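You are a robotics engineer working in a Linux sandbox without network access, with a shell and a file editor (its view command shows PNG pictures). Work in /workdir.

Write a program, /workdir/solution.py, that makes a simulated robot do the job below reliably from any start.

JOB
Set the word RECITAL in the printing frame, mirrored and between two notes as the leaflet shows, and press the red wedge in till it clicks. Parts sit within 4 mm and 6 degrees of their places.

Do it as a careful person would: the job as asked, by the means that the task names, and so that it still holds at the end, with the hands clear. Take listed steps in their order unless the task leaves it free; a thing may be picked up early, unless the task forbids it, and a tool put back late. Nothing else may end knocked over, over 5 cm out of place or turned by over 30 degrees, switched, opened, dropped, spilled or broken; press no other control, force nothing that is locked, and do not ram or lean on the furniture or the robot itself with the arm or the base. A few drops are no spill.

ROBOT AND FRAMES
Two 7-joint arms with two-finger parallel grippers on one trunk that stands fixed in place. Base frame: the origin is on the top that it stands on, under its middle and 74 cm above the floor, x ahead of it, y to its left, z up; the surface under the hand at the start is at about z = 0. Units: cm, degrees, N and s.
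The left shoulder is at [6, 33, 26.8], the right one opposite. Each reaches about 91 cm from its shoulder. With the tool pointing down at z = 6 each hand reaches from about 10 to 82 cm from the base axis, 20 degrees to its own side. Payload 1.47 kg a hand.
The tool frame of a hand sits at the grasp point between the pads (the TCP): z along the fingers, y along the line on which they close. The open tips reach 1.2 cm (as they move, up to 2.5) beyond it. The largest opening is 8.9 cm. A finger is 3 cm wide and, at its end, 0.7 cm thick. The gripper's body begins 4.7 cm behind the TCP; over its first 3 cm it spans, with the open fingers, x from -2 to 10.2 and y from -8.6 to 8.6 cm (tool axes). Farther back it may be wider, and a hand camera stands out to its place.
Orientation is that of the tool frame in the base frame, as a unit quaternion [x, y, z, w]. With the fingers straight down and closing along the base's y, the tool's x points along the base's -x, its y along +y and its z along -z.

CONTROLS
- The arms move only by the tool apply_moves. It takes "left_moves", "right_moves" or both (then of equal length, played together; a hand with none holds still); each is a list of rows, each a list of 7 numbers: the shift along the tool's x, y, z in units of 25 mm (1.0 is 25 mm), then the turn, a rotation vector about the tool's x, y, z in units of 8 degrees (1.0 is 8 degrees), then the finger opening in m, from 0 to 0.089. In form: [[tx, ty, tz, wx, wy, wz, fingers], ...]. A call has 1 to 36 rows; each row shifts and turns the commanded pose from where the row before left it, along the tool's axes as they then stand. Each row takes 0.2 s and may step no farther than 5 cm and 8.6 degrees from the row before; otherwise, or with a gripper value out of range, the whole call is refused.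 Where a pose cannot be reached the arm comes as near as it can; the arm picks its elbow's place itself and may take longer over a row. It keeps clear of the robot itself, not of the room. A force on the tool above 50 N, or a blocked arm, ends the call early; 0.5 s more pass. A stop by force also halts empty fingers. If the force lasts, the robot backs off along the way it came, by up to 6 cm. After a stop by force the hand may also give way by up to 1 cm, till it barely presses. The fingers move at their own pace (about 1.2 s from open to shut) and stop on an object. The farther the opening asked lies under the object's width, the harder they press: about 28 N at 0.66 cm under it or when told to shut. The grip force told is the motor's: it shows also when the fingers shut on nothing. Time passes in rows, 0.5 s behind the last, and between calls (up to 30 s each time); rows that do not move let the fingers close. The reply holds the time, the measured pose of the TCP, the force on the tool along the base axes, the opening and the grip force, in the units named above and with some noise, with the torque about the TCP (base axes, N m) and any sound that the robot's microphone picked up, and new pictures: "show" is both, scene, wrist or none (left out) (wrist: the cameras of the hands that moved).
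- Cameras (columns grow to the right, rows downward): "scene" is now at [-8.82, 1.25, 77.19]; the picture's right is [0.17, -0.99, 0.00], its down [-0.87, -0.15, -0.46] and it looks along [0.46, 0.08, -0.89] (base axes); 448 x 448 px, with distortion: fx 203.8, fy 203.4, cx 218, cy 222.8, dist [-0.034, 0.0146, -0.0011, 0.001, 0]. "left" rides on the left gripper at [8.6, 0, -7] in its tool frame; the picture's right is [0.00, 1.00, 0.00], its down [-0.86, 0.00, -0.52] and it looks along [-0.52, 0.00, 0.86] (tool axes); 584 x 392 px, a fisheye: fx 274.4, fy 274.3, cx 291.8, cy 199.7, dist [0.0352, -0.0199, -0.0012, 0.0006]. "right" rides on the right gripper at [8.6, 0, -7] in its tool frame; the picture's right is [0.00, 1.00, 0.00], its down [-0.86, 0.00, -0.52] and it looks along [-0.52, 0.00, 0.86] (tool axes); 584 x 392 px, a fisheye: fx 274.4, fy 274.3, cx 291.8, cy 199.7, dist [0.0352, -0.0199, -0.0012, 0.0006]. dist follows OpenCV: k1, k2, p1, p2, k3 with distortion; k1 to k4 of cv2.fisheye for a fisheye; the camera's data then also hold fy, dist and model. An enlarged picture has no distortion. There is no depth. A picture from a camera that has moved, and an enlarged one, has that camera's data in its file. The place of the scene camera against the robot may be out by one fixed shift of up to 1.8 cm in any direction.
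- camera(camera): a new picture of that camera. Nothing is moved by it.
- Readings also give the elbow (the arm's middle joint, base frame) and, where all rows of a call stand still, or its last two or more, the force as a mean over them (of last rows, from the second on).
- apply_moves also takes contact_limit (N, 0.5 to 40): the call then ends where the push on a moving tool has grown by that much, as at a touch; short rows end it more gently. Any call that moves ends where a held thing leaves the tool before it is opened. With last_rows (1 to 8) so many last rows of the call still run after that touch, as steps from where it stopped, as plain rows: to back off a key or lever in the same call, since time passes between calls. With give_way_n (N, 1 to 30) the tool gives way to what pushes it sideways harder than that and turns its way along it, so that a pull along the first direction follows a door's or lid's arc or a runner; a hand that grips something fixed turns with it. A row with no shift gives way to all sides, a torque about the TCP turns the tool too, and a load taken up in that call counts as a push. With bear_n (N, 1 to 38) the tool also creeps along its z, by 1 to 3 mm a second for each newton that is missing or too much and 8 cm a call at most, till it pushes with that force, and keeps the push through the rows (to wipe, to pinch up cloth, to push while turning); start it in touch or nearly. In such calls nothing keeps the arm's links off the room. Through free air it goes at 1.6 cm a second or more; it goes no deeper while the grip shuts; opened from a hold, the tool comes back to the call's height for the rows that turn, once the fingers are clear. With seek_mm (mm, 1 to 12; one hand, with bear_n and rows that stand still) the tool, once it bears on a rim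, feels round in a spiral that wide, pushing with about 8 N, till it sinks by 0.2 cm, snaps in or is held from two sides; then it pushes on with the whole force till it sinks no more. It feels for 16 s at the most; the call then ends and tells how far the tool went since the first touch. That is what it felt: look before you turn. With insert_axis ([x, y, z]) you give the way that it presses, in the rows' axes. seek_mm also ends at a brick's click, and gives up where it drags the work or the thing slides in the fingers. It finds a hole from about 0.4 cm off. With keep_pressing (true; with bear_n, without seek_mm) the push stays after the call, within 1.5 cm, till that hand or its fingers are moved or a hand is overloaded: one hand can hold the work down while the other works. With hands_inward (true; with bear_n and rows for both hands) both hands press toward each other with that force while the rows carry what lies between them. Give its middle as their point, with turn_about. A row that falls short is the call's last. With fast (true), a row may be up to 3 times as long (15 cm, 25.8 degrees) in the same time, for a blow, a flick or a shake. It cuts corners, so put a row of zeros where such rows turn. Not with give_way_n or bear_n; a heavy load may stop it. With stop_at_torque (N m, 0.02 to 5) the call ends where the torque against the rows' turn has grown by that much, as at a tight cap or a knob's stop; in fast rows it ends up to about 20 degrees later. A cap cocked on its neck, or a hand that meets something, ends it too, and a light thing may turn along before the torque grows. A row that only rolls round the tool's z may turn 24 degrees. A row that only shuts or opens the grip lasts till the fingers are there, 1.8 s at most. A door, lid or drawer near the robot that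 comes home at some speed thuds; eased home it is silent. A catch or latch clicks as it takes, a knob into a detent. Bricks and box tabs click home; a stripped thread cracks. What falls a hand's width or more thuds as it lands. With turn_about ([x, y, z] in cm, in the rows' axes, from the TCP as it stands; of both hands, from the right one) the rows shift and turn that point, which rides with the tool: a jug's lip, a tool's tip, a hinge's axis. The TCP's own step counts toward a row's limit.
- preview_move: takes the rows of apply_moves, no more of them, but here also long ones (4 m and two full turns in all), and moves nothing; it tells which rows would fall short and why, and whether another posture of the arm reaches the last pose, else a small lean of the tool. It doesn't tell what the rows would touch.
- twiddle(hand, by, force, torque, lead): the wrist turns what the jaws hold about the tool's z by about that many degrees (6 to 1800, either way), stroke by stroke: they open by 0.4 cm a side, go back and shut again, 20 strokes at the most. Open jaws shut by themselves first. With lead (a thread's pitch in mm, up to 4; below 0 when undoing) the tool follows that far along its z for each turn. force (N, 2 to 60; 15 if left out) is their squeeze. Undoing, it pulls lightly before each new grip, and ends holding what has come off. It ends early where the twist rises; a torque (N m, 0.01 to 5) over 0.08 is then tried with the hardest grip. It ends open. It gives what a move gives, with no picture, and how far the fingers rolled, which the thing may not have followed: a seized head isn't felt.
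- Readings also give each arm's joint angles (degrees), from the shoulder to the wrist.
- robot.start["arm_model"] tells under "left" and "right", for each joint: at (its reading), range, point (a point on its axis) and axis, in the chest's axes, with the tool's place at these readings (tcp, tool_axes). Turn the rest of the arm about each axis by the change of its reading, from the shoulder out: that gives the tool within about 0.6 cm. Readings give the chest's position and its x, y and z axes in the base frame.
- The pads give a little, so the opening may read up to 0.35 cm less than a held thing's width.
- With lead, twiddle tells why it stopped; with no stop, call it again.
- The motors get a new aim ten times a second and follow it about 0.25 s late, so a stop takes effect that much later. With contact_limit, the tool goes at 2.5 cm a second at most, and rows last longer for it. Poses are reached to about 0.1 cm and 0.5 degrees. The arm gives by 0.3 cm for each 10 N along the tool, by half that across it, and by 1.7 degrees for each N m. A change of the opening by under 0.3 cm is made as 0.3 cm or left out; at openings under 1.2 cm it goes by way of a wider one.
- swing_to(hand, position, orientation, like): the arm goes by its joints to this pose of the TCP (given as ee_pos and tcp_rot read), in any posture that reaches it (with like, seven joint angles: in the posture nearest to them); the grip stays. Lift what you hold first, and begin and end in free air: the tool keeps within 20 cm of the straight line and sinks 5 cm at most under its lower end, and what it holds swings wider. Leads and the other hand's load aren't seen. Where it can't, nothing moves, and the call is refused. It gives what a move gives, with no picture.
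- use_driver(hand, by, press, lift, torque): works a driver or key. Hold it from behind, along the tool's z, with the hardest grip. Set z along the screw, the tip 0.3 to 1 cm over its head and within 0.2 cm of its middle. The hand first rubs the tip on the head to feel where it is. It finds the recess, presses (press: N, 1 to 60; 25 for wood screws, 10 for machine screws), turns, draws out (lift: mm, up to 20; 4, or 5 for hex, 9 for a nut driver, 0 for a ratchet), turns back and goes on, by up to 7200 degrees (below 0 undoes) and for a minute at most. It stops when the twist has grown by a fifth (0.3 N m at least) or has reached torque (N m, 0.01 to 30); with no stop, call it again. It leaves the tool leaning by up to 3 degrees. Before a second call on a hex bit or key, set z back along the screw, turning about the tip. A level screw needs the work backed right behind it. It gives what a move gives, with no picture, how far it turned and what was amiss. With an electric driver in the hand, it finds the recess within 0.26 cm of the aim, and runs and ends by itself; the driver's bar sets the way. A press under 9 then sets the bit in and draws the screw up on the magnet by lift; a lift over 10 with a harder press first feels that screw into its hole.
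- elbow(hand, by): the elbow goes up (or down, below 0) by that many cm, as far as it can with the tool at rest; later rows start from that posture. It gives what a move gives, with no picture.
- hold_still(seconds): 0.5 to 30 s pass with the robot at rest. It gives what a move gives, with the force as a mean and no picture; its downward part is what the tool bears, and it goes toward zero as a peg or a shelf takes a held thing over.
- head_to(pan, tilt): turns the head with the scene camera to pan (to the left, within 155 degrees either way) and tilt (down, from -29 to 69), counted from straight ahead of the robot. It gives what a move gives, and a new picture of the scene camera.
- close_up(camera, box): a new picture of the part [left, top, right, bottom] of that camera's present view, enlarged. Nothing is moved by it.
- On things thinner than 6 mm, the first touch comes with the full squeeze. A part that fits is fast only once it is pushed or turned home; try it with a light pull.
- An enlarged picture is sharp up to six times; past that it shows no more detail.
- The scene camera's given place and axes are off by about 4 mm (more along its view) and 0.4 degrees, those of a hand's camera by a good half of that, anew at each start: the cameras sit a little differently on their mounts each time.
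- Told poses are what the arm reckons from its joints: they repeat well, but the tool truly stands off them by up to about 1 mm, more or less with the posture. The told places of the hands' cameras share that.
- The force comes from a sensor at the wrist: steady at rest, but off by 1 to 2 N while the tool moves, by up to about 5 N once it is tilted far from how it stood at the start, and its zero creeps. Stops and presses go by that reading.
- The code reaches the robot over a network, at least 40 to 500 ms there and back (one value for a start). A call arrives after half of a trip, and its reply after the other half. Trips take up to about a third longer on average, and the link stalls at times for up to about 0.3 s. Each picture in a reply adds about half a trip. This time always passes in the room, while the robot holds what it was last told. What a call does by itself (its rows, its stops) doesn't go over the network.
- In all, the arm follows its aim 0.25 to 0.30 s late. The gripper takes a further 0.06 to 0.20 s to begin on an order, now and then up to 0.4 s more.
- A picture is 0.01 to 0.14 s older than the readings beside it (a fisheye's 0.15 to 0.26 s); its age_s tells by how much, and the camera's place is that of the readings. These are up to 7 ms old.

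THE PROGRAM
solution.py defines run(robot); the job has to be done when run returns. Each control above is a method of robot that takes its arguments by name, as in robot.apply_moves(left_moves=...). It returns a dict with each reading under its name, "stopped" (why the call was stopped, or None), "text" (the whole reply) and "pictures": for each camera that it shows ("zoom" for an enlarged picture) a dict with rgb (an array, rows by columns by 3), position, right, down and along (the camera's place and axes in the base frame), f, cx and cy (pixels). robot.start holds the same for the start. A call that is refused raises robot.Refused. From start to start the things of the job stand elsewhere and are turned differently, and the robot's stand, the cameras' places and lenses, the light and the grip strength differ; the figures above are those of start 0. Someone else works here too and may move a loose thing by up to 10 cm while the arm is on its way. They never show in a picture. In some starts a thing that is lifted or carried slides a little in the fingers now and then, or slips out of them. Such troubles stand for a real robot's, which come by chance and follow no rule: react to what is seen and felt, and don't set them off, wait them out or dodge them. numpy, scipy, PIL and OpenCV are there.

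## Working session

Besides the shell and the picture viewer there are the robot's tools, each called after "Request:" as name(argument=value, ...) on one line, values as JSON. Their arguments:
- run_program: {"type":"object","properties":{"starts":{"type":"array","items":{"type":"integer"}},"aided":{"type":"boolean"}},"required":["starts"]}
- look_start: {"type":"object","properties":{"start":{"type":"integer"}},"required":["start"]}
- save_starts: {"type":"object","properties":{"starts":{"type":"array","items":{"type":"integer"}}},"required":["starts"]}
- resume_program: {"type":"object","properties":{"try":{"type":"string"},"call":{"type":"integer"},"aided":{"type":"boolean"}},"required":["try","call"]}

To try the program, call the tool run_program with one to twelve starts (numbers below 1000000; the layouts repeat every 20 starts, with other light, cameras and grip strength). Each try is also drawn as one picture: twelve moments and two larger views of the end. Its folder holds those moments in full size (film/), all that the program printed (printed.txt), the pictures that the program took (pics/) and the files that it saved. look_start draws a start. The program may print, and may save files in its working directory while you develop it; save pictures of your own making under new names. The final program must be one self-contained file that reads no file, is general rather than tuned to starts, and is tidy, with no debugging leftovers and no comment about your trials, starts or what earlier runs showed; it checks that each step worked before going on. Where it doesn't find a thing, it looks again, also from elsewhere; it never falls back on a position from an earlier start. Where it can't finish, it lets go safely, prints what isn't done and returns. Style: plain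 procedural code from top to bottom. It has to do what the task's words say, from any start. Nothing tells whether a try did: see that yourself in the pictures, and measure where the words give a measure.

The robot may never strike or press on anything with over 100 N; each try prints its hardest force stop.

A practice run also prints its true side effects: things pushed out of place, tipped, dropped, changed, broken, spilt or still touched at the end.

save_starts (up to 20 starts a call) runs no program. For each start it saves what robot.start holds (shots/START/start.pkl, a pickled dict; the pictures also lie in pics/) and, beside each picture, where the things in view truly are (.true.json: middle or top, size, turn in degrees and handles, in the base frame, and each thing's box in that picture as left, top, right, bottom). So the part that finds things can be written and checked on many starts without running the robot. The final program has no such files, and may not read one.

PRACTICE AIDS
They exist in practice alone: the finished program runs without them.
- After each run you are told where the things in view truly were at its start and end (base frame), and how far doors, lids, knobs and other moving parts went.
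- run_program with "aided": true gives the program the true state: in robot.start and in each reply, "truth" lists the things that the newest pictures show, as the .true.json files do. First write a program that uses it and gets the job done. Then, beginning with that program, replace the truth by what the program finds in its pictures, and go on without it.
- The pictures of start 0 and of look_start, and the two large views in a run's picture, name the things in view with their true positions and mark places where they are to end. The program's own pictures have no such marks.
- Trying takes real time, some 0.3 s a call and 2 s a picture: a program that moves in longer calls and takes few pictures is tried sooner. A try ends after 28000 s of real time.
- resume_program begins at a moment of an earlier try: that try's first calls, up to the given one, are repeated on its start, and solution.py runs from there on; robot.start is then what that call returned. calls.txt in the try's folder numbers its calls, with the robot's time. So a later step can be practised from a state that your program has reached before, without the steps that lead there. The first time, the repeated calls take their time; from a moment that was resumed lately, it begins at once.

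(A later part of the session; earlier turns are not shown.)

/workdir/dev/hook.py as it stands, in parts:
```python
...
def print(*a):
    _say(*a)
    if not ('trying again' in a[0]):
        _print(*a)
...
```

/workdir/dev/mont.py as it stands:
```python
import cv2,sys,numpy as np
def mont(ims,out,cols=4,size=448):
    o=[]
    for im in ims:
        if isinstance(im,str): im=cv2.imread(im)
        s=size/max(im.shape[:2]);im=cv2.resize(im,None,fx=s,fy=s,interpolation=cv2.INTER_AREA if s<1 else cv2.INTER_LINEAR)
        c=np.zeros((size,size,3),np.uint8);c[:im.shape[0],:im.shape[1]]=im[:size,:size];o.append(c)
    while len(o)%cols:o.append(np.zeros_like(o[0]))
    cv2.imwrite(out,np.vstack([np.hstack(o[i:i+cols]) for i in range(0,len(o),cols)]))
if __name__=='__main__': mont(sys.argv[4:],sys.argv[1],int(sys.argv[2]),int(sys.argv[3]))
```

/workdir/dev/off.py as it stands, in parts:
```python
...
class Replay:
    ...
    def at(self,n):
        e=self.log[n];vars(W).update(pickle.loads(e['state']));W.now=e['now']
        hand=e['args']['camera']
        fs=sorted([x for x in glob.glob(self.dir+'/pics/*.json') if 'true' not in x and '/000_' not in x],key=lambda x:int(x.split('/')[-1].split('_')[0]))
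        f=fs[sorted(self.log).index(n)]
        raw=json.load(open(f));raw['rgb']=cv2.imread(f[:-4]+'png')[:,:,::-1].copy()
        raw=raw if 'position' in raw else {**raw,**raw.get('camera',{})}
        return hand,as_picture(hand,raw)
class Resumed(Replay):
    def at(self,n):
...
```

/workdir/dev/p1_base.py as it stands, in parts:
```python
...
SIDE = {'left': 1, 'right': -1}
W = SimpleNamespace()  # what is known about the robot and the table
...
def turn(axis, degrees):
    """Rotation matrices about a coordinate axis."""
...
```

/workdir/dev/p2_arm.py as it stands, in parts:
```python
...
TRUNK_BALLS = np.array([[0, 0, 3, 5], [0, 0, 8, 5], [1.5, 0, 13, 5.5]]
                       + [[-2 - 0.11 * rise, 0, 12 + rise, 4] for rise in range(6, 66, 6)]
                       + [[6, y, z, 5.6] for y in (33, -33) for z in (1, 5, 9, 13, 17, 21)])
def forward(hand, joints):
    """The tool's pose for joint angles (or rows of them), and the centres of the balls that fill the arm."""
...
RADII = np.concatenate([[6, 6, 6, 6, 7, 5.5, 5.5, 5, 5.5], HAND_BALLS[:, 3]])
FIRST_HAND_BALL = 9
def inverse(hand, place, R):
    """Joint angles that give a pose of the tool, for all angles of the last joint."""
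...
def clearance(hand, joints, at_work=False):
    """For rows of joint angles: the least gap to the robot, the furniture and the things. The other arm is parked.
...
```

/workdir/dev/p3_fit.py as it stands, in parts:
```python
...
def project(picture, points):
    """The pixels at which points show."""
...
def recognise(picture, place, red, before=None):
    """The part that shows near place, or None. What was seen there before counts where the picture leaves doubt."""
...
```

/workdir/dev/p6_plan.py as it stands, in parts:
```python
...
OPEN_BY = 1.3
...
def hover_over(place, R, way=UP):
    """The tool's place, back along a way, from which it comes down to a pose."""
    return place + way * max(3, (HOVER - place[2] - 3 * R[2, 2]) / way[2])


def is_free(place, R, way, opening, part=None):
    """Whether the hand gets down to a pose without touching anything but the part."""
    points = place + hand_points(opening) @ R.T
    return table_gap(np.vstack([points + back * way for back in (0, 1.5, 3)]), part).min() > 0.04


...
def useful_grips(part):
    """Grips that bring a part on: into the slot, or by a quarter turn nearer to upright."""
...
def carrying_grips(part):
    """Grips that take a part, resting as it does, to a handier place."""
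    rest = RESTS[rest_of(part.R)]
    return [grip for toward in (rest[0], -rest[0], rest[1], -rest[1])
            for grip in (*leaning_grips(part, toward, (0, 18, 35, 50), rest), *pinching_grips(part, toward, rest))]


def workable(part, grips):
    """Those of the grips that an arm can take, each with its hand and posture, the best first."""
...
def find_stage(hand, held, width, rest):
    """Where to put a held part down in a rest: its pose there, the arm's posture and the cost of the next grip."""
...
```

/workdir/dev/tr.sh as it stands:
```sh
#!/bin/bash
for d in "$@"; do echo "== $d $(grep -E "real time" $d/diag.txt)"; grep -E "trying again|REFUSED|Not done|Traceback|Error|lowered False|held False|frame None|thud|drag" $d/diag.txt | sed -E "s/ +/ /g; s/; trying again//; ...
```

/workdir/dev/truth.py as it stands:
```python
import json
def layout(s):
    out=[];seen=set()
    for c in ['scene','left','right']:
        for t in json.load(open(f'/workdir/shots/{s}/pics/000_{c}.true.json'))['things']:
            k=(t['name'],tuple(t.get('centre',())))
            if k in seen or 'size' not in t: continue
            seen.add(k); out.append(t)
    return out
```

Request:
run_program(starts=[41,42,44,46,51,53], aided=true)

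```text
start 41: the program ran to its end; ended at 1412 s after 679 calls; force stops 0; side effects: none; picture: runs/019_start41/film.png
truly, at the start (base frame, cm): printing frame middle [16.5, -8.5, 0.8], turned -82.0 degrees; music note block middle [26.5, 25.0, 1.8], turned -15.0 degrees; letter l block middle [22.0, -33.4, 1.8], turned 176.0 degrees; letter a block middle [35.1, 23.6, 1.6], turned 113.0 degrees; letter t block middle [3.0, 21.2, 1.2], turned -172.0 degrees; letter i block middle [30.7, 5.1, 1.2], turned 83.0 degrees; letter c block middle [30.7, -32.5, 1.8], turned 109.0 degrees; letter e block middle [29.2, -44.0, 1.8], turned -173.0 degrees; letter r block middle [19.5, 23.4, 1.8], turned -74.0 degrees; music note block middle [30.7, -26.9, 1.8], turned -109.0 degrees; red locking wedge middle [15.8, -25.4, 1.4], turned 79.0 degrees; type setting leaflet middle [52.6, -21.8, 13.3], turned -87.0 degrees; blue paint bottle middle [58.0, 18.1, 7.8], turned -68.0 degrees; orange jotter middle [51.5, -66.5, 1.8], turned -95.0 degrees; black jotter middle [51.5, -66.5, 0.6], turned -87.0 degrees; second type board middle [23.9, -34.9, 0.3], turned -94.0 degrees
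truly, at the end (base frame, cm): printing frame middle [16.5, -8.5, 0.8], turned -82.0 degrees; music note block middle [26.5, 25.0, 1.8], turned -15.0 degrees; letter l block middle [16.0, -0.9, 1.9], turned -82.0 degrees; letter a block middle [16.4, -3.3, 1.9], turned -83.0 degrees; letter t block middle [16.7, -6.0, 1.9], turned -82.0 degrees; letter i block middle [7.6, -1.3, 0.6], turned -14.0 degrees; letter c block middle [30.7, -32.5, 1.8], turned 109.0 degrees; letter e block middle [29.2, -44.0, 1.8], turned -173.0 degrees; letter r block middle [19.5, 23.4, 1.8], turned -74.0 degrees; music note block middle [15.8, 1.0, 1.9], turned -82.0 degrees; red locking wedge middle [15.8, -25.4, 1.4], turned 92.0 degrees; type setting leaflet middle [52.6, -21.8, 13.3], turned -87.0 degrees
Not done: setting the I did not succeed. Still to set: ['I', 'C', 'E', 'R', 'note', 'wedge']. The wedge has clicked: False.

start 42: the program ran to its end; ended at 1554 s after 786 calls; force stops 0; side effects: none; picture: runs/019_start42/film.png
truly, at the start (base frame, cm): printing frame middle [30.8, -2.7, 0.8], turned 179.0 degrees; music note block middle [39.0, 12.2, 1.8], turned -67.0 degrees; letter l block middle [22.5, -34.1, 1.8], turned 38.0 degrees; letter a block middle [40.3, 24.8, 1.8], turned 109.0 degrees; letter t block middle [16.2, 20.5, 1.2], turned 173.0 degrees; letter i block middle [34.5, 22.3, 1.8], turned -17.0 degrees; letter c block middle [42.3, -33.8, 1.8], turned 86.0 degrees; letter e block middle [39.8, -38.1, 1.8], turned -68.0 degrees; letter r block middle [27.1, 27.2, 1.8], turned 103.0 degrees; music note block middle [36.8, -21.8, 1.8], turned 95.0 degrees; red locking wedge middle [31.9, -22.5, 1.4], turned 55.0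 degrees; second type board middle [33.5, -30.5, 0.3], turned -90.0 degrees; letter f block middle [33.5, 16.5, 1.8], turned -90.0 degrees; type setting leaflet middle [60.2, -8.2, 13.3], turned -102.0 degrees; first type board middle [33.5, 20.5, 0.3], turned -90.0 degrees; blue paint bottle middle [68.0, 23.1, 7.8], turned -68.0 degrees
truly, at the end (base frame, cm): printing frame middle [30.8, -2.7, 0.8], turned 179.0 degrees; music note block middle [40.3, -3.4, 1.9], turned 179.0 degrees; letter l block middle [38.4, -3.3, 1.9], turned 179.0 degrees; letter a block middle [36.0, -3.3, 1.9], turned 179.0 degrees; letter t block middle [33.3, -3.3, 1.9], turned 179.0 degrees; letter i block middle [31.4, -3.2, 1.9], turned -1.0 degrees; letter c block middle [29.7, -3.2, 1.9], turned 179.0 degrees; letter e block middle [27.4, -3.2, 1.9], turned 179.0 degrees; letter r block middle [24.6, -3.4, 2.4], turned 85.0 degrees; music note block middle [36.8, -21.8, 1.8], turned 95.0 degrees; red locking wedge middle [31.9, -22.5, 1.4], turned 56.0 degrees
truly, parts that move: closet door slides from 0 (shut) to 880 (open) mm: 880 at the start, 880 to 880 on the way, 880 at the end
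Not done: the R was not found. Still to set: ['R', 'note', 'wedge']. The wedge has clicked: False.

start 44: the program ran to its end; ended at 1216 s after 758 calls; force stops 0; side effects: none; picture: runs/019_start44/film.png
truly, at the start (base frame, cm): printing frame middle [28.8, -8.3, 0.8], turned -144.0 degrees; music note block middle [30.9, 15.2, 1.8], turned -111.0 degrees; letter l block middle [44.6, -43.7, 1.8], turned 147.0 degrees; letter a block middle [37.9, 7.6, 1.8], turned 87.0 degrees; letter t block middle [20.6, 22.3, 1.5], turned 47.0 degrees; letter i block middle [33.6, 22.9, 1.8], turned 32.0 degrees; letter c block middle [38.9, -29.8, 1.8], turned -125.0 degrees; letter e block middle [41.0, -38.8, 1.8], turned 107.0 degrees; letter r block middle [23.1, 9.3, 1.8], turned -95.0 degrees; music note block middle [27.4, -26.6, 1.2], turned -142.0 degrees; red locking wedge middle [25.1, -32.9, 1.4], turned -116.0 degrees; second type board middle [33.8, -37.5, 0.3], turned -86.0 degrees; type setting leaflet middle [61.1, -17.4, 13.3], turned -82.0 degrees; letter f block middle [33.2, 10.6, 1.8], turned -92.0 degrees; first type board middle [33.3, 14.6, 0.3], turned -92.0 degrees; blue paint bottle middle [68.0, 18.1, 7.8], turned -68.0 degrees
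truly, at the end (base frame, cm): printing frame middle [28.8, -8.3, 0.8], turned -144.0 degrees; music note block middle [36.8, -3.1, 1.9], turned -144.0 degrees; letter l block middle [35.3, -4.2, 1.9], turned -144.0 degrees; letter a block middle [33.3, -5.6, 1.9], turned -144.0 degrees; letter t block middle [31.1, -7.2, 1.9], turned -144.0 degrees; letter i block middle [36.8, -3.3, 3.6], turned -156.0 degrees; letter c block middle [38.9, -29.8, 1.8], turned -125.0 degrees; letter e block middle [41.0, -38.8, 1.8], turned 107.0 degrees; letter r block middle [23.1, 9.3, 1.8], turned -95.0 degrees; music note block middle [27.4, -26.6, 1.2], turned -142.0 degrees; red locking wedge middle [25.1, -32.9, 1.4], turned -118.0 degrees
truly, parts that move: closet door slides from 0 (shut) to 880 (open) mm: 880 at the start, 880 to 880 on the way, 880 at the end
Not done: the I was not found. Still to set: ['I', 'C', 'E', 'R', 'note', 'wedge']. The wedge has clicked: False.

start 46: the program ran to its end; ended at 1354 s after 857 calls; force stops 0; side effects: none; picture: runs/019_start46/film.png
truly, at the start (base frame, cm): printing frame middle [23.8, -5.2, 0.8], turned 95.0 degrees; music note block middle [30.1, 29.5, 1.8], turned 173.0 degrees; letter l block middle [39.9, -26.8, 1.8], turned -59.0 degrees; letter a block middle [38.0, 16.1, 1.8], turned -68.0 degrees; letter t block middle [17.2, 26.7, 1.8], turned -153.0 degrees; letter i block middle [35.5, 21.3, 1.8], turned -162.0 degrees; letter c block middle [21.1, -33.4, 1.8], turned -23.0 degrees; letter e block middle [34.5, -31.5, 1.8], turned -10.0 degrees; letter r block middle [24.6, 19.8, 1.8], turned 165.0 degrees; music note block middle [40.8, -19.3, 0.9], turned 33.0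 degrees; red locking wedge middle [28.2, -22.8, 1.3], turned 97.0 degrees; type setting leaflet middle [59.1, -16.6, 13.3], turned -92.0 degrees; second type board middle [31.0, -32.4, 0.3], turned -83.0 degrees; letter f block middle [30.4, 19.1, 1.8], turned -74.0 degrees; orange jotter middle [56.5, -61.5, 1.8], turned -95.0 degrees; first type board middle [29.3, 22.9, 0.3], turned -74.0 degrees
truly, at the end (base frame, cm): printing frame middle [23.9, -5.2, 0.8], turned 95.0 degrees; music note block middle [24.2, -14.7, 1.9], turned 95.0 degrees; letter l block middle [24.1, -12.8, 1.9], turned 95.0 degrees; letter a block middle [23.8, -10.4, 1.9], turned 95.0 degrees; letter t block middle [23.5, -7.8, 1.9], turned 95.0 degrees; letter i block middle [23.4, -5.9, 1.9], turned 95.0 degrees; letter c block middle [23.2, -4.1, 1.9], turned 95.0 degrees; letter e block middle [23.0, -1.9, 1.9], turned 95.0 degrees; letter r block middle [22.8, 0.4, 1.9], turned 95.0 degrees; music note block middle [22.6, 2.5, 1.9], turned 95.0 degrees; red locking wedge middle [22.5, 4.3, 2.4], turned -85.0 degrees
Done: the row is set and the wedge has clicked.

start 51: the program ran to its end; ended at 789 s after 472 calls; force stops 0; side effects: none; picture: runs/019_start51/film.png
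truly, at the start (base frame, cm): printing frame middle [27.2, -3.5, 0.8], turned 55.0 degrees; music note block middle [29.4, 27.4, 1.8], turned -16.0 degrees; letter l block middle [26.6, -26.1, 1.8], turned 171.0 degrees; letter a block middle [43.8, 18.2, 1.8], turned 11.0 degrees; letter t block middle [16.9, 21.1, 1.2], turned -13.0 degrees; letter i block middle [30.4, 12.6, 1.8], turned -48.0 degrees; letter c block middle [39.2, -21.5, 1.8], turned 162.0 degrees; letter e block middle [33.1, -41.0, 1.2], turned 39.0 degrees; letter r block middle [22.2, 11.5, 1.6], turned -20.0 degrees; music note block middle [44.5, -29.2, 1.8], turned -176.0 degrees; red locking wedge middle [28.7, -32.9, 1.4], turned -161.0 degrees; second type board middle [34.4, -27.2, 0.3], turned -87.0 degrees; type setting leaflet middle [59.4, -4.6, 13.3], turned -93.0 degrees; letter f block middle [33.8, 16.8, 1.8], turned -87.0 degrees; first type board middle [33.5, 20.8, 0.3], turned -87.0 degrees; blue paint bottle middle [68.0, 23.1, 7.8], turned -68.0 degrees
truly, at the end (base frame, cm): printing frame middle [27.2, -3.5, 0.8], turned 55.0 degrees; music note block middle [29.4, 27.4, 1.8], turned -16.0 degrees; letter l block middle [22.4, -9.5, 1.9], turned 55.0 degrees; letter a block middle [38.1, 24.7, 2.0], turned 31.0 degrees; letter t block middle [16.9, 21.1, 1.2], turned -13.0 degrees; letter i block middle [30.4, 12.6, 1.8], turned -48.0 degrees; letter c block middle [39.2, -21.5, 1.8], turned 162.0 degrees; letter e block middle [33.1, -41.0, 1.2], turned 39.0 degrees; letter r block middle [22.2, 11.5, 1.6], turned -20.0 degrees; music note block middle [21.4, -11.0, 1.9], turned 55.0 degrees; red locking wedge middle [28.7, -32.9, 1.4], turned -162.0 degrees
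Not done: setting the A did not succeed. Still to set: ['A', 'T', 'I', 'C', 'E', 'R', 'note', 'wedge']. The wedge has clicked: False.

start 53: the program ran to its end; ended at 1551 s after 994 calls; force stops 0; side effects: none; picture: runs/019_start53/film.png
truly, at the start (base frame, cm): printing frame middle [25.1, -3.1, 0.8], turned -30.0 degrees; music note block middle [33.2, 35.9, 1.8], turned 124.0 degrees; letter l block middle [37.1, -33.1, 1.8], turned -18.0 degrees; letter a block middle [43.7, 30.5, 1.8], turned -141.0 degrees; letter t block middle [26.7, 30.1, 1.8], turned 15.0 degrees; letter i block middle [29.1, 16.2, 1.5], turned -137.0 degrees; letter c block middle [25.1, -15.7, 1.8], turned -123.0 degrees; letter e block middle [20.9, -34.2, 1.2], turned -2.0 degrees; letter r block middle [34.5, 15.2, 1.5], turned -30.0 degrees; music note block middle [45.2, -23.8, 1.5], turned -111.0 degrees; red locking wedge middle [28.6, -27.2, 1.4], turned 150.0 degrees; second type board middle [33.0, -24.1, 0.3], turned -86.0 degrees; letter f block middle [36.1, 22.7, 1.8], turned -89.0 degrees; first type board middle [36.0, 26.7, 0.3], turned -89.0 degrees; type setting leaflet middle [62.0, -7.7, 13.3], turned -96.0 degrees; blue paint bottle middle [68.0, 28.1, 7.8], turned -68.0 degrees
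truly, at the end (base frame, cm): printing frame middle [25.1, -3.1, 0.8], turned -30.0 degrees; music note block middle [32.0, -6.5, 1.9], turned -30.0 degrees; letter l block middle [18.7, 1.2, 1.9], turned -30.0 degrees; letter a block middle [20.8, 0.0, 1.9], turned -30.0 degrees; letter t block middle [23.1, -1.4, 1.9], turned -30.0 degrees; letter i block middle [24.8, -2.3, 1.9], turned 150.0 degrees; letter c block middle [26.3, -3.2, 1.9], turned -30.0 degrees; letter e block middle [28.2, -4.3, 1.9], turned -30.0 degrees; letter r block middle [30.2, -5.5, 1.9], turned -30.0 degrees; music note block middle [17.1, 2.1, 1.9], turned -30.0 degrees; red locking wedge middle [33.6, -7.4, 2.4], turned -30.0 degrees
truly, parts that move: closet door slides from 0 (shut) to 880 (open) mm: 880 at the start, 880 to 880 on the way, 880 at the end
Done: the row is set and the wedge has clicked.
```

```bash
cd /workdir; for d in runs/019_start41 runs/019_start51; do dev/tr.sh $d | tail -n 14 | cut -c1-110; done; grep -c FORCED runs/019_*/diag.txt | tr '\n' ' '; cat > dev/last.sh <<'E'
#!/bin/bash
# last.sh DIR FROM TO : the diagnostics between two calls
awk -F'[][ ]' -v a=$2 -v b=$3 '$2>=a && $2<=b' $1/diag.txt | sed -E 's/array//g; s/ +/ /g; s/stopped apply_moves in row/stop/; s/was asked; the//; s/misfit -1.000 lead 0.00//; s/; trying again//; s/examine/ex/; s/misfit/mf/' | cut -c1-${4:-170}
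E
chmod +x dev/last.sh; grep FORCED runs/019_start{41,42,44,51}/diag.txt | awk '{print $1,$5}' | tr '\n' ' '
```

```text
      1 [438 878] I: it can be neither gripped nor drawn out
      2 [462 939] I: it is not where it was seen
      1 [509 1029] drag None
      1 [509 1029] I: it can be neither gripped nor drawn out
      1 [522 1070] drag None
      1 [522 1070] I: it can be neither gripped nor drawn out
      2 [546 1129] I: it is not where it was seen
      1 [586 1202] drag None
      1 [586 1202] I: it can be neither gripped nor drawn out
      1 [610 1264] I: it is not where it was seen
      1 [625 1291] drag None
      1 [625 1291] I: it can be neither gripped nor drawn out
      2 [649 1350] I: it is not where it was seen
      1 [676 1403] Not done: I did not succeed. Still to set: ['I', 'C', 'E', 'R', 'note', 'wedge']. The wedge
== runs/019_start51 [472 789] real time 727
      1 [75 104] note: its pose stays in doubt
      1 [156 229] A: FORCED DROP
      1 [470 786] Not done: A did not succeed. Still to set: ['A', 'T', 'I', 'C', 'E', 'R', 'note', 'wedge']. 
runs/019_start41/diag.txt:3 runs/019_start42/diag.txt:6 runs/019_start44/diag.txt:3 runs/019_start46/diag.txt:8 runs/019_start51/diag.txt:1 runs/019_start53/diag.txt:7 runs/019_start41/diag.txt:[131 A: runs/019_start41/diag.txt:[232 T: runs/019_start41/diag.txt:[270 I: runs/019_start42/diag.txt:[114 A: runs/019_start42/diag.txt:[174 T: runs/019_start42/diag.txt:[236 I: runs/019_start42/diag.txt:[280 C: runs/019_start42/diag.txt:[391 E: runs/019_start42/diag.txt:[506 R: runs/019_start44/diag.txt:[134 A: runs/019_start44/diag.txt:[277 T: runs/019_start44/diag.txt:[368 I: runs/019_start51/diag.txt:[156 A: 
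```

```bash
cd /workdir && dev/last.sh runs/019_start41 270 330 150 | head -14; echo; dev/last.sh runs/019_start51 58 76 150 | head -12; echo; dev/last.sh runs/019_start51 156 240 150 | head -16; echo;  dev/last.sh runs/019_start42 506 540 150 | head -8; echo;  dev/last.sh runs/019_start44 368 400 150 | head -8
```

```text
[270 520] setting the I: FORCED DROP
[274 526] ex l [ 7.8 -1.84 1.8 ] d26 -> None
[277 534] ex l [ 7.8 -1.84 1.8 ] d12 -> None
[280 540] ex l [ 15.31 -25.61 1.4 ] d12 -> wedge [ 15.89 -25.56 1.4 ] yaw 97.5 rest 1 lean 0.0 mf 0.001 lead 0.11 TRUE [15.8, -25.4, 1.4] yaw 92.0 til
[284 545] ex l [ 8.6 -2.04 1.8 ] d30 -> I [ 7.63 -1.2 0.6 ] yaw 164.7 rest 2 lean 0.0 mf 0.011 lead 0.29 TRUE [7.6, -1.3, 0.6] yaw -14.0 tilt 90
[284 545] plan I None
[284 545] drag None
[284 545] setting the I: it can be neither gripped nor drawn out
[290 567] ex r [ 8. -1.44 1.8 ] d26 -> None
[291 567] ex r [23.4 40.96 1.8 ] d51 -> F [23.57 41.41 1.36] yaw 93.0 rest 1 lean 44.4 mf 0.028 lead 0.01 TRUE [23.7, 11.5, 1.8] yaw -89.0 tilt 0
[297 582] ex l [ 8. -1.44 1.8 ] d12 -> I [ 7.77 -1.86 1.08] yaw -20.1 rest 2 lean 16.1 mf 0.015 lead 0.00 TRUE [7.6, -1.3, 0.6] yaw -14.0 tilt 90
[300 587] ex l [ 7.63 -1.81 1.04] d12 -> I [ 7.62 -1.38 0.6 ] yaw 165.4 rest 1 lean 0.0 mf 0.002 lead 0.20 TRUE [7.6, -1.3, 0.6] yaw -14.0 tilt 90
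[307 601] ex r [ 7.77 -1.41 0.6 ] d12 -> I [ 7.6 -1.4 0.6] yaw 166.0 rest 1 lean 0.0 mf 0.001 lead 0.24 TRUE [7.6, -1.3, 0.6] yaw -14.0 tilt 90
[307 601] plan I None

[59 79] ex r [ 44.13 -28.85 1.6 ] d10 -> note [ 44.44 -29.23 1.75] yaw -175.6 rest 0 lean 0.0 mf 0.006 lead 0.92 TRUE [44.5, -29.2, 1.8] yaw -176.0 ti
[59 79] plan note ('right', 'rest0', 'cost 7.4 tilt 0', ([ -5., -5., 11., 144., 2., 41., -90.]))
[63 85] ex r [ 44.44 -29.23 1.6 ] d10 -> note [ 44.57 -29.25 1.75] yaw -175.7 rest 0 lean 0.0 mf 0.001 lead 0.89 TRUE [44.5, -29.2, 1.8] yaw -176.0 ti
[63 85] plan note ('right', 'set', 'cost 12.8 tilt 0', ([ -4., -7., 10., 145., 2., 41., 0.]))
[67 91] ex r [ 44.57 -29.25 1.6 ] d10 -> note [ 44.45 -29.22 1.75] yaw -175.5 rest 0 lean 0.0 mf 0.006 lead 0.90 TRUE [44.5, -29.2, 1.8] yaw -176.0 ti
[67 91] plan note ('right', 'rest0', 'cost 7.4 tilt 0', ([ -5., -5., 11., 144., 2., 41., -90.]))
[71 98] ex r [ 44.45 -29.22 1.6 ] d10 -> note [ 44.53 -29.25 1.75] yaw -175.8 rest 0 lean 0.0 mf 0.001 lead 0.90 TRUE [44.5, -29.2, 1.8] yaw -176.0 ti
[71 98] plan note ('right', 'set', 'cost 12.8 tilt 0', ([ -5., -7., 11., 145., 2., 41., 0.]))
[75 104] ex r [ 44.53 -29.25 1.6 ] d10 -> note [ 44.46 -29.23 1.75] yaw -175.6 rest 0 lean 0.0 mf 0.006 lead 0.90 TRUE [44.5, -29.2, 1.8] yaw -176.0 t
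[75 104] setting the note: its pose stays in doubt

[156 229] setting the A: FORCED DROP
[160 231] ex l [24.8 -6.64 1.8 ] d28 -> T [23.91 -6.75 3.59] yaw -101.5 rest 4 lean 11.4 mf 0.025 lead 0.00 TRUE [16.9, 21.1, 1.2] yaw -13.0 tilt 0
[166 241] ex r [ 28.45 -32.63 1.4 ] d12 -> wedge [ 28.75 -32.98 1.4 ] yaw 17.2 rest 1 lean 0.0 mf 0.001 lead 0.12 TRUE [28.7, -32.9, 1.4] yaw -162.0 t
[173 250] ex l [23.76 -6.71 3.58] d12 -> T [25.13 -6.57 3.36] yaw 73.1 rest 2 lean 16.1 mf 0.009 lead 0.11 TRUE [16.9, 21.1, 1.2] yaw -13.0 tilt 0
[178 258] ex r [25.08 -6.71 3.37] d12 -> A [24.75 -6.57 2.61] yaw 73.7 rest 1 lean 16.6 mf 0.003 lead 0.35 TRUE [24.8, -6.6, 2.6] yaw -35.0 tilt 96
[178 258] plan A ('left', 'rest1', 'cost 9.0 tilt -19', ([ 34., 10., 24., 126., 16., 57., 30.]))
[184 268] ex l [24.71 -6.72 2.63] d9 -> A [24.8 -6.51 2.66] yaw 74.0 rest 1 lean 18.6 mf 0.002 lead 0.26 TRUE [24.8, -6.6, 2.6] yaw -35.0 tilt 96
[184 268] plan A ('left', 'rest1', 'cost 8.3 tilt -17', ([ 43., 8., 15., 128., 17., 55., 30.]))
[195 287] stop 9 (left hand):  c [39.17, 25.64, 3.93] [2.0, 1.2, 0.3]
[197 292] plan A ('left', 'rest1', 'cost 5.6 tilt 0', ([ 16., -16., -2., 155., -1., 42., -45.]))
[201 299] ex l [38. 24.76 2. ] d9 -> A [37.76 24.91 2. ] yaw 119.9 rest 1 lean 0.0 mf 0.001 lead 0.19 TRUE [37.9, 24.8, 2.0] yaw 29.0 tilt 90
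[201 299] plan A ('left', 'rest1', 'cost 4.7 tilt 0', ([ 16., -16., -2., 155., -1., 42., -45.]))
[212 321] plan A ('left', 'rest1', 'cost 4.7 tilt 0', ([ 16., -16., -2., 155., -1., 42., -45.]))
[213 321] ex l [38. 24.76 2. ] d9 -> A [37.87 24.84 2. ] yaw 119.5 rest 1 lean 0.0 mf 0.001 lead 0.19 TRUE [38.0, 24.7, 2.0] yaw 30.0 tilt 90
[213 321] plan A ('left', 'rest1', 'cost 4.8 tilt 0', ([ 18., -16., -3., 155., -1., 42., -45.]))
[222 340] stop 10 (left hand):  [38.08, 24.77, 4.18] [-0.1, -0.1, 0.3]

[506 1003] setting the R: FORCED DROP
[513 1013] ex l [24.2 -3.54 1.8 ] d26 -> E [24.44 -3.26 2.42] yaw -161.1 rest 5 lean 29.1 mf 0.009 lead 0.01 TRUE [27.4, -3.2, 1.9] yaw 179.0 tilt 0
[516 1020] ex l [24.51 -3.27 2.55] d12 -> E [24.52 -3.42 2.34] yaw -5.7 rest 5 lean 19.7 mf 0.006 lead 0.00 TRUE [27.4, -3.2, 1.9] yaw 179.0 tilt 0
[522 1034] ex r [24.53 -3.37 2.48] d12 -> E [24.53 -3. 1.88] yaw -2.7 rest 5 lean 0.0 mf 0.019 lead 0.07 TRUE [27.4, -3.2, 1.9] yaw 179.0 tilt 0
[525 1040] ex r [24.53 -3. 2.03] d12 -> E [25.04 -3.44 3.24] yaw -4.8 rest 5 lean 19.2 mf 0.015 lead 0.05 TRUE [27.4, -3.2, 1.9] yaw 179.0 tilt 0
[528 1046] ex r [25.02 -3.39 3.38] d12 -> E [24.7 -2.92 3.32] yaw -5.6 rest 5 lean 27.1 mf 0.016 lead 0.11 TRUE [27.4, -3.2, 1.9] yaw 179.0 tilt 0
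[537 1062] ex l [24.71 -2.85 3.46] d12 -> L [24.66 -3. 1.95] yaw -4.3 rest 1 lean 7.0 mf 0.004 lead 0.07 TRUE [38.4, -3.3, 1.9] yaw 179.0 tilt 0
[540 1068] ex l [24.51 -2.99 1.96] d12 -> E [24.81 -3.49 3.18] yaw 175.7 rest 2 lean 16.7 mf 0.012 lead 0.01 TRUE [27.4, -3.2, 1.9] yaw 179.0 tilt 0

[368 603] setting the I: FORCED DROP
[372 606] ex l [39.4 -2.23 1.8 ] d30 -> None
[375 611] ex l [39.4 -2.23 1.8 ] d12 -> None
[386 629] ex r [ 25.43 -33.48 1.4 ] d12 -> wedge [ 25.18 -32.85 1.4 ] yaw 63.2 rest 1 lean 0.0 mf 0.001 lead 0.06 TRUE [25.1, -32.9, 1.4] yaw -118.0 t
[396 646] ex l [ 25.18 -32.85 1.4 ] d12 -> wedge [ 25.18 -32.76 1.4 ] yaw 63.3 rest 1 lean 0.0 mf 0.000 lead 0.05 TRUE [25.1, -32.9, 1.4] yaw -118.0 t
```

```bash
cd /workdir && cat > v/a.py <<'E'
exec(open('/workdir/dev/off.py').read())
R=Replay(19,51)
h,p=R.at(213)
part=recognise(p,np.array([38,24.76,2.0]),False)
pl=workable(part,useful_grips(part))
print([(q.hand,round(q.cost,1)) for q in pl],W.refused)
for q in pl[:4]:
    st=find_stage(q.hand,q.held,q.width,q.rest);print(st and (st.part.place,st.cost,st.onward))
R=Replay(19,41)
h,p=R.at(307)
part=recognise(p,np.array([7.6,-1.4,.6]),False)
gs=[g for g in carrying_grips(part) if is_free(g.place,g.R,g.way,g.width+OPEN_BY,part)]
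res=[]
for g in gs:
    for hand in SIDE:
        j=inverse(hand,g.place,g.R);j2=inverse(hand,hover_over(g.place,g.R,g.way),g.R)
        if len(j) and len(j2):
            c=clearance(hand,j,True);c2=clearance(hand,j2)
            def worst(jj):
                b=forward(hand,jj)[2];d=cdist(b,TRUNK_BALLS[:,:3])-TRUNK_BALLS[:,3]-RADII[:,None];d[:4]=9
                i,k=np.unravel_index(d.argmin(),d.shape);return int(i-FIRST_HAND_BALL),int(k),round(d.min(),1)
            res.append((round(min(c.max(),c2.max()),1),hand,g.R[:,2].round(2),round(g.width,1),worst(j[c.argmax()]),worst(j2[c2.argmax()])))
for r in sorted(res,key=lambda r:-r[0])[:6]: print(r)
im=cv2.resize(R.at(304)[1].rgb[:,:,::-1],None,fx=1,fy=1) if 304 in R.log else None
ns=[n for n in R.log if 270<n<310 and R.log[n]['name']=='camera'];ims=[]
for n in ns[:2]:
    h,p=R.at(n);im=p.rgb[:,:,::-1].copy()
    for b in TRUNK_BALLS[:4]:
        for a in range(0,360,10):
            cv2.circle(im,tuple(project(p,b[:3]+turn(2,a)[:,0]*b[3]).astype(int).tolist()),1,(0,255,0),-1)
    ims.append(im)
cv2.imwrite('v/a.png',np.hstack(ims))
E
python3 v/a.py | sed 's/array//g; s/np.float64//g'
```

```text
[('left', (9.9)), ('left', (10.2)), ('left', (11.7)), ('left', (12.0)), ('left', (12.7)), ('left', (12.7)), ('left', (14.3)), ('left', (15.6)), ('left', (15.9)), ('left', (17.1)), ('left', (17.4)), ('left', (17.7)), ('left', (17.9)), ('left', (22.4)), ('left', (22.7)), ('left', (23.7)), ('left', (23.7))] []
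None
None
None
None
((-0.7), 'left', ([-0.56,  0.14, -0.82]), (3.4), (0, 0, (-0.1)), (0, 2, (-0.7)))
((-0.7), 'right', ([-0.56,  0.14, -0.82]), (3.4), (0, 0, (-0.1)), (0, 2, (-0.7)))
((-0.7), 'left', ([-0.56,  0.14, -0.82]), (3.4), (0, 0, (-0.2)), (0, 2, (-0.7)))
((-0.7), 'right', ([-0.56,  0.14, -0.82]), (3.4), (0, 0, (-0.2)), (0, 2, (-0.7)))
((-0.8), 'left', ([-0.74,  0.19, -0.64]), (3.4), (0, 0, (-0.3)), (0, 2, (-0.8)))
((-0.8), 'right', ([-0.74,  0.19, -0.64]), (3.4), (0, 0, (-0.3)), (0, 2, (-0.8)))
```

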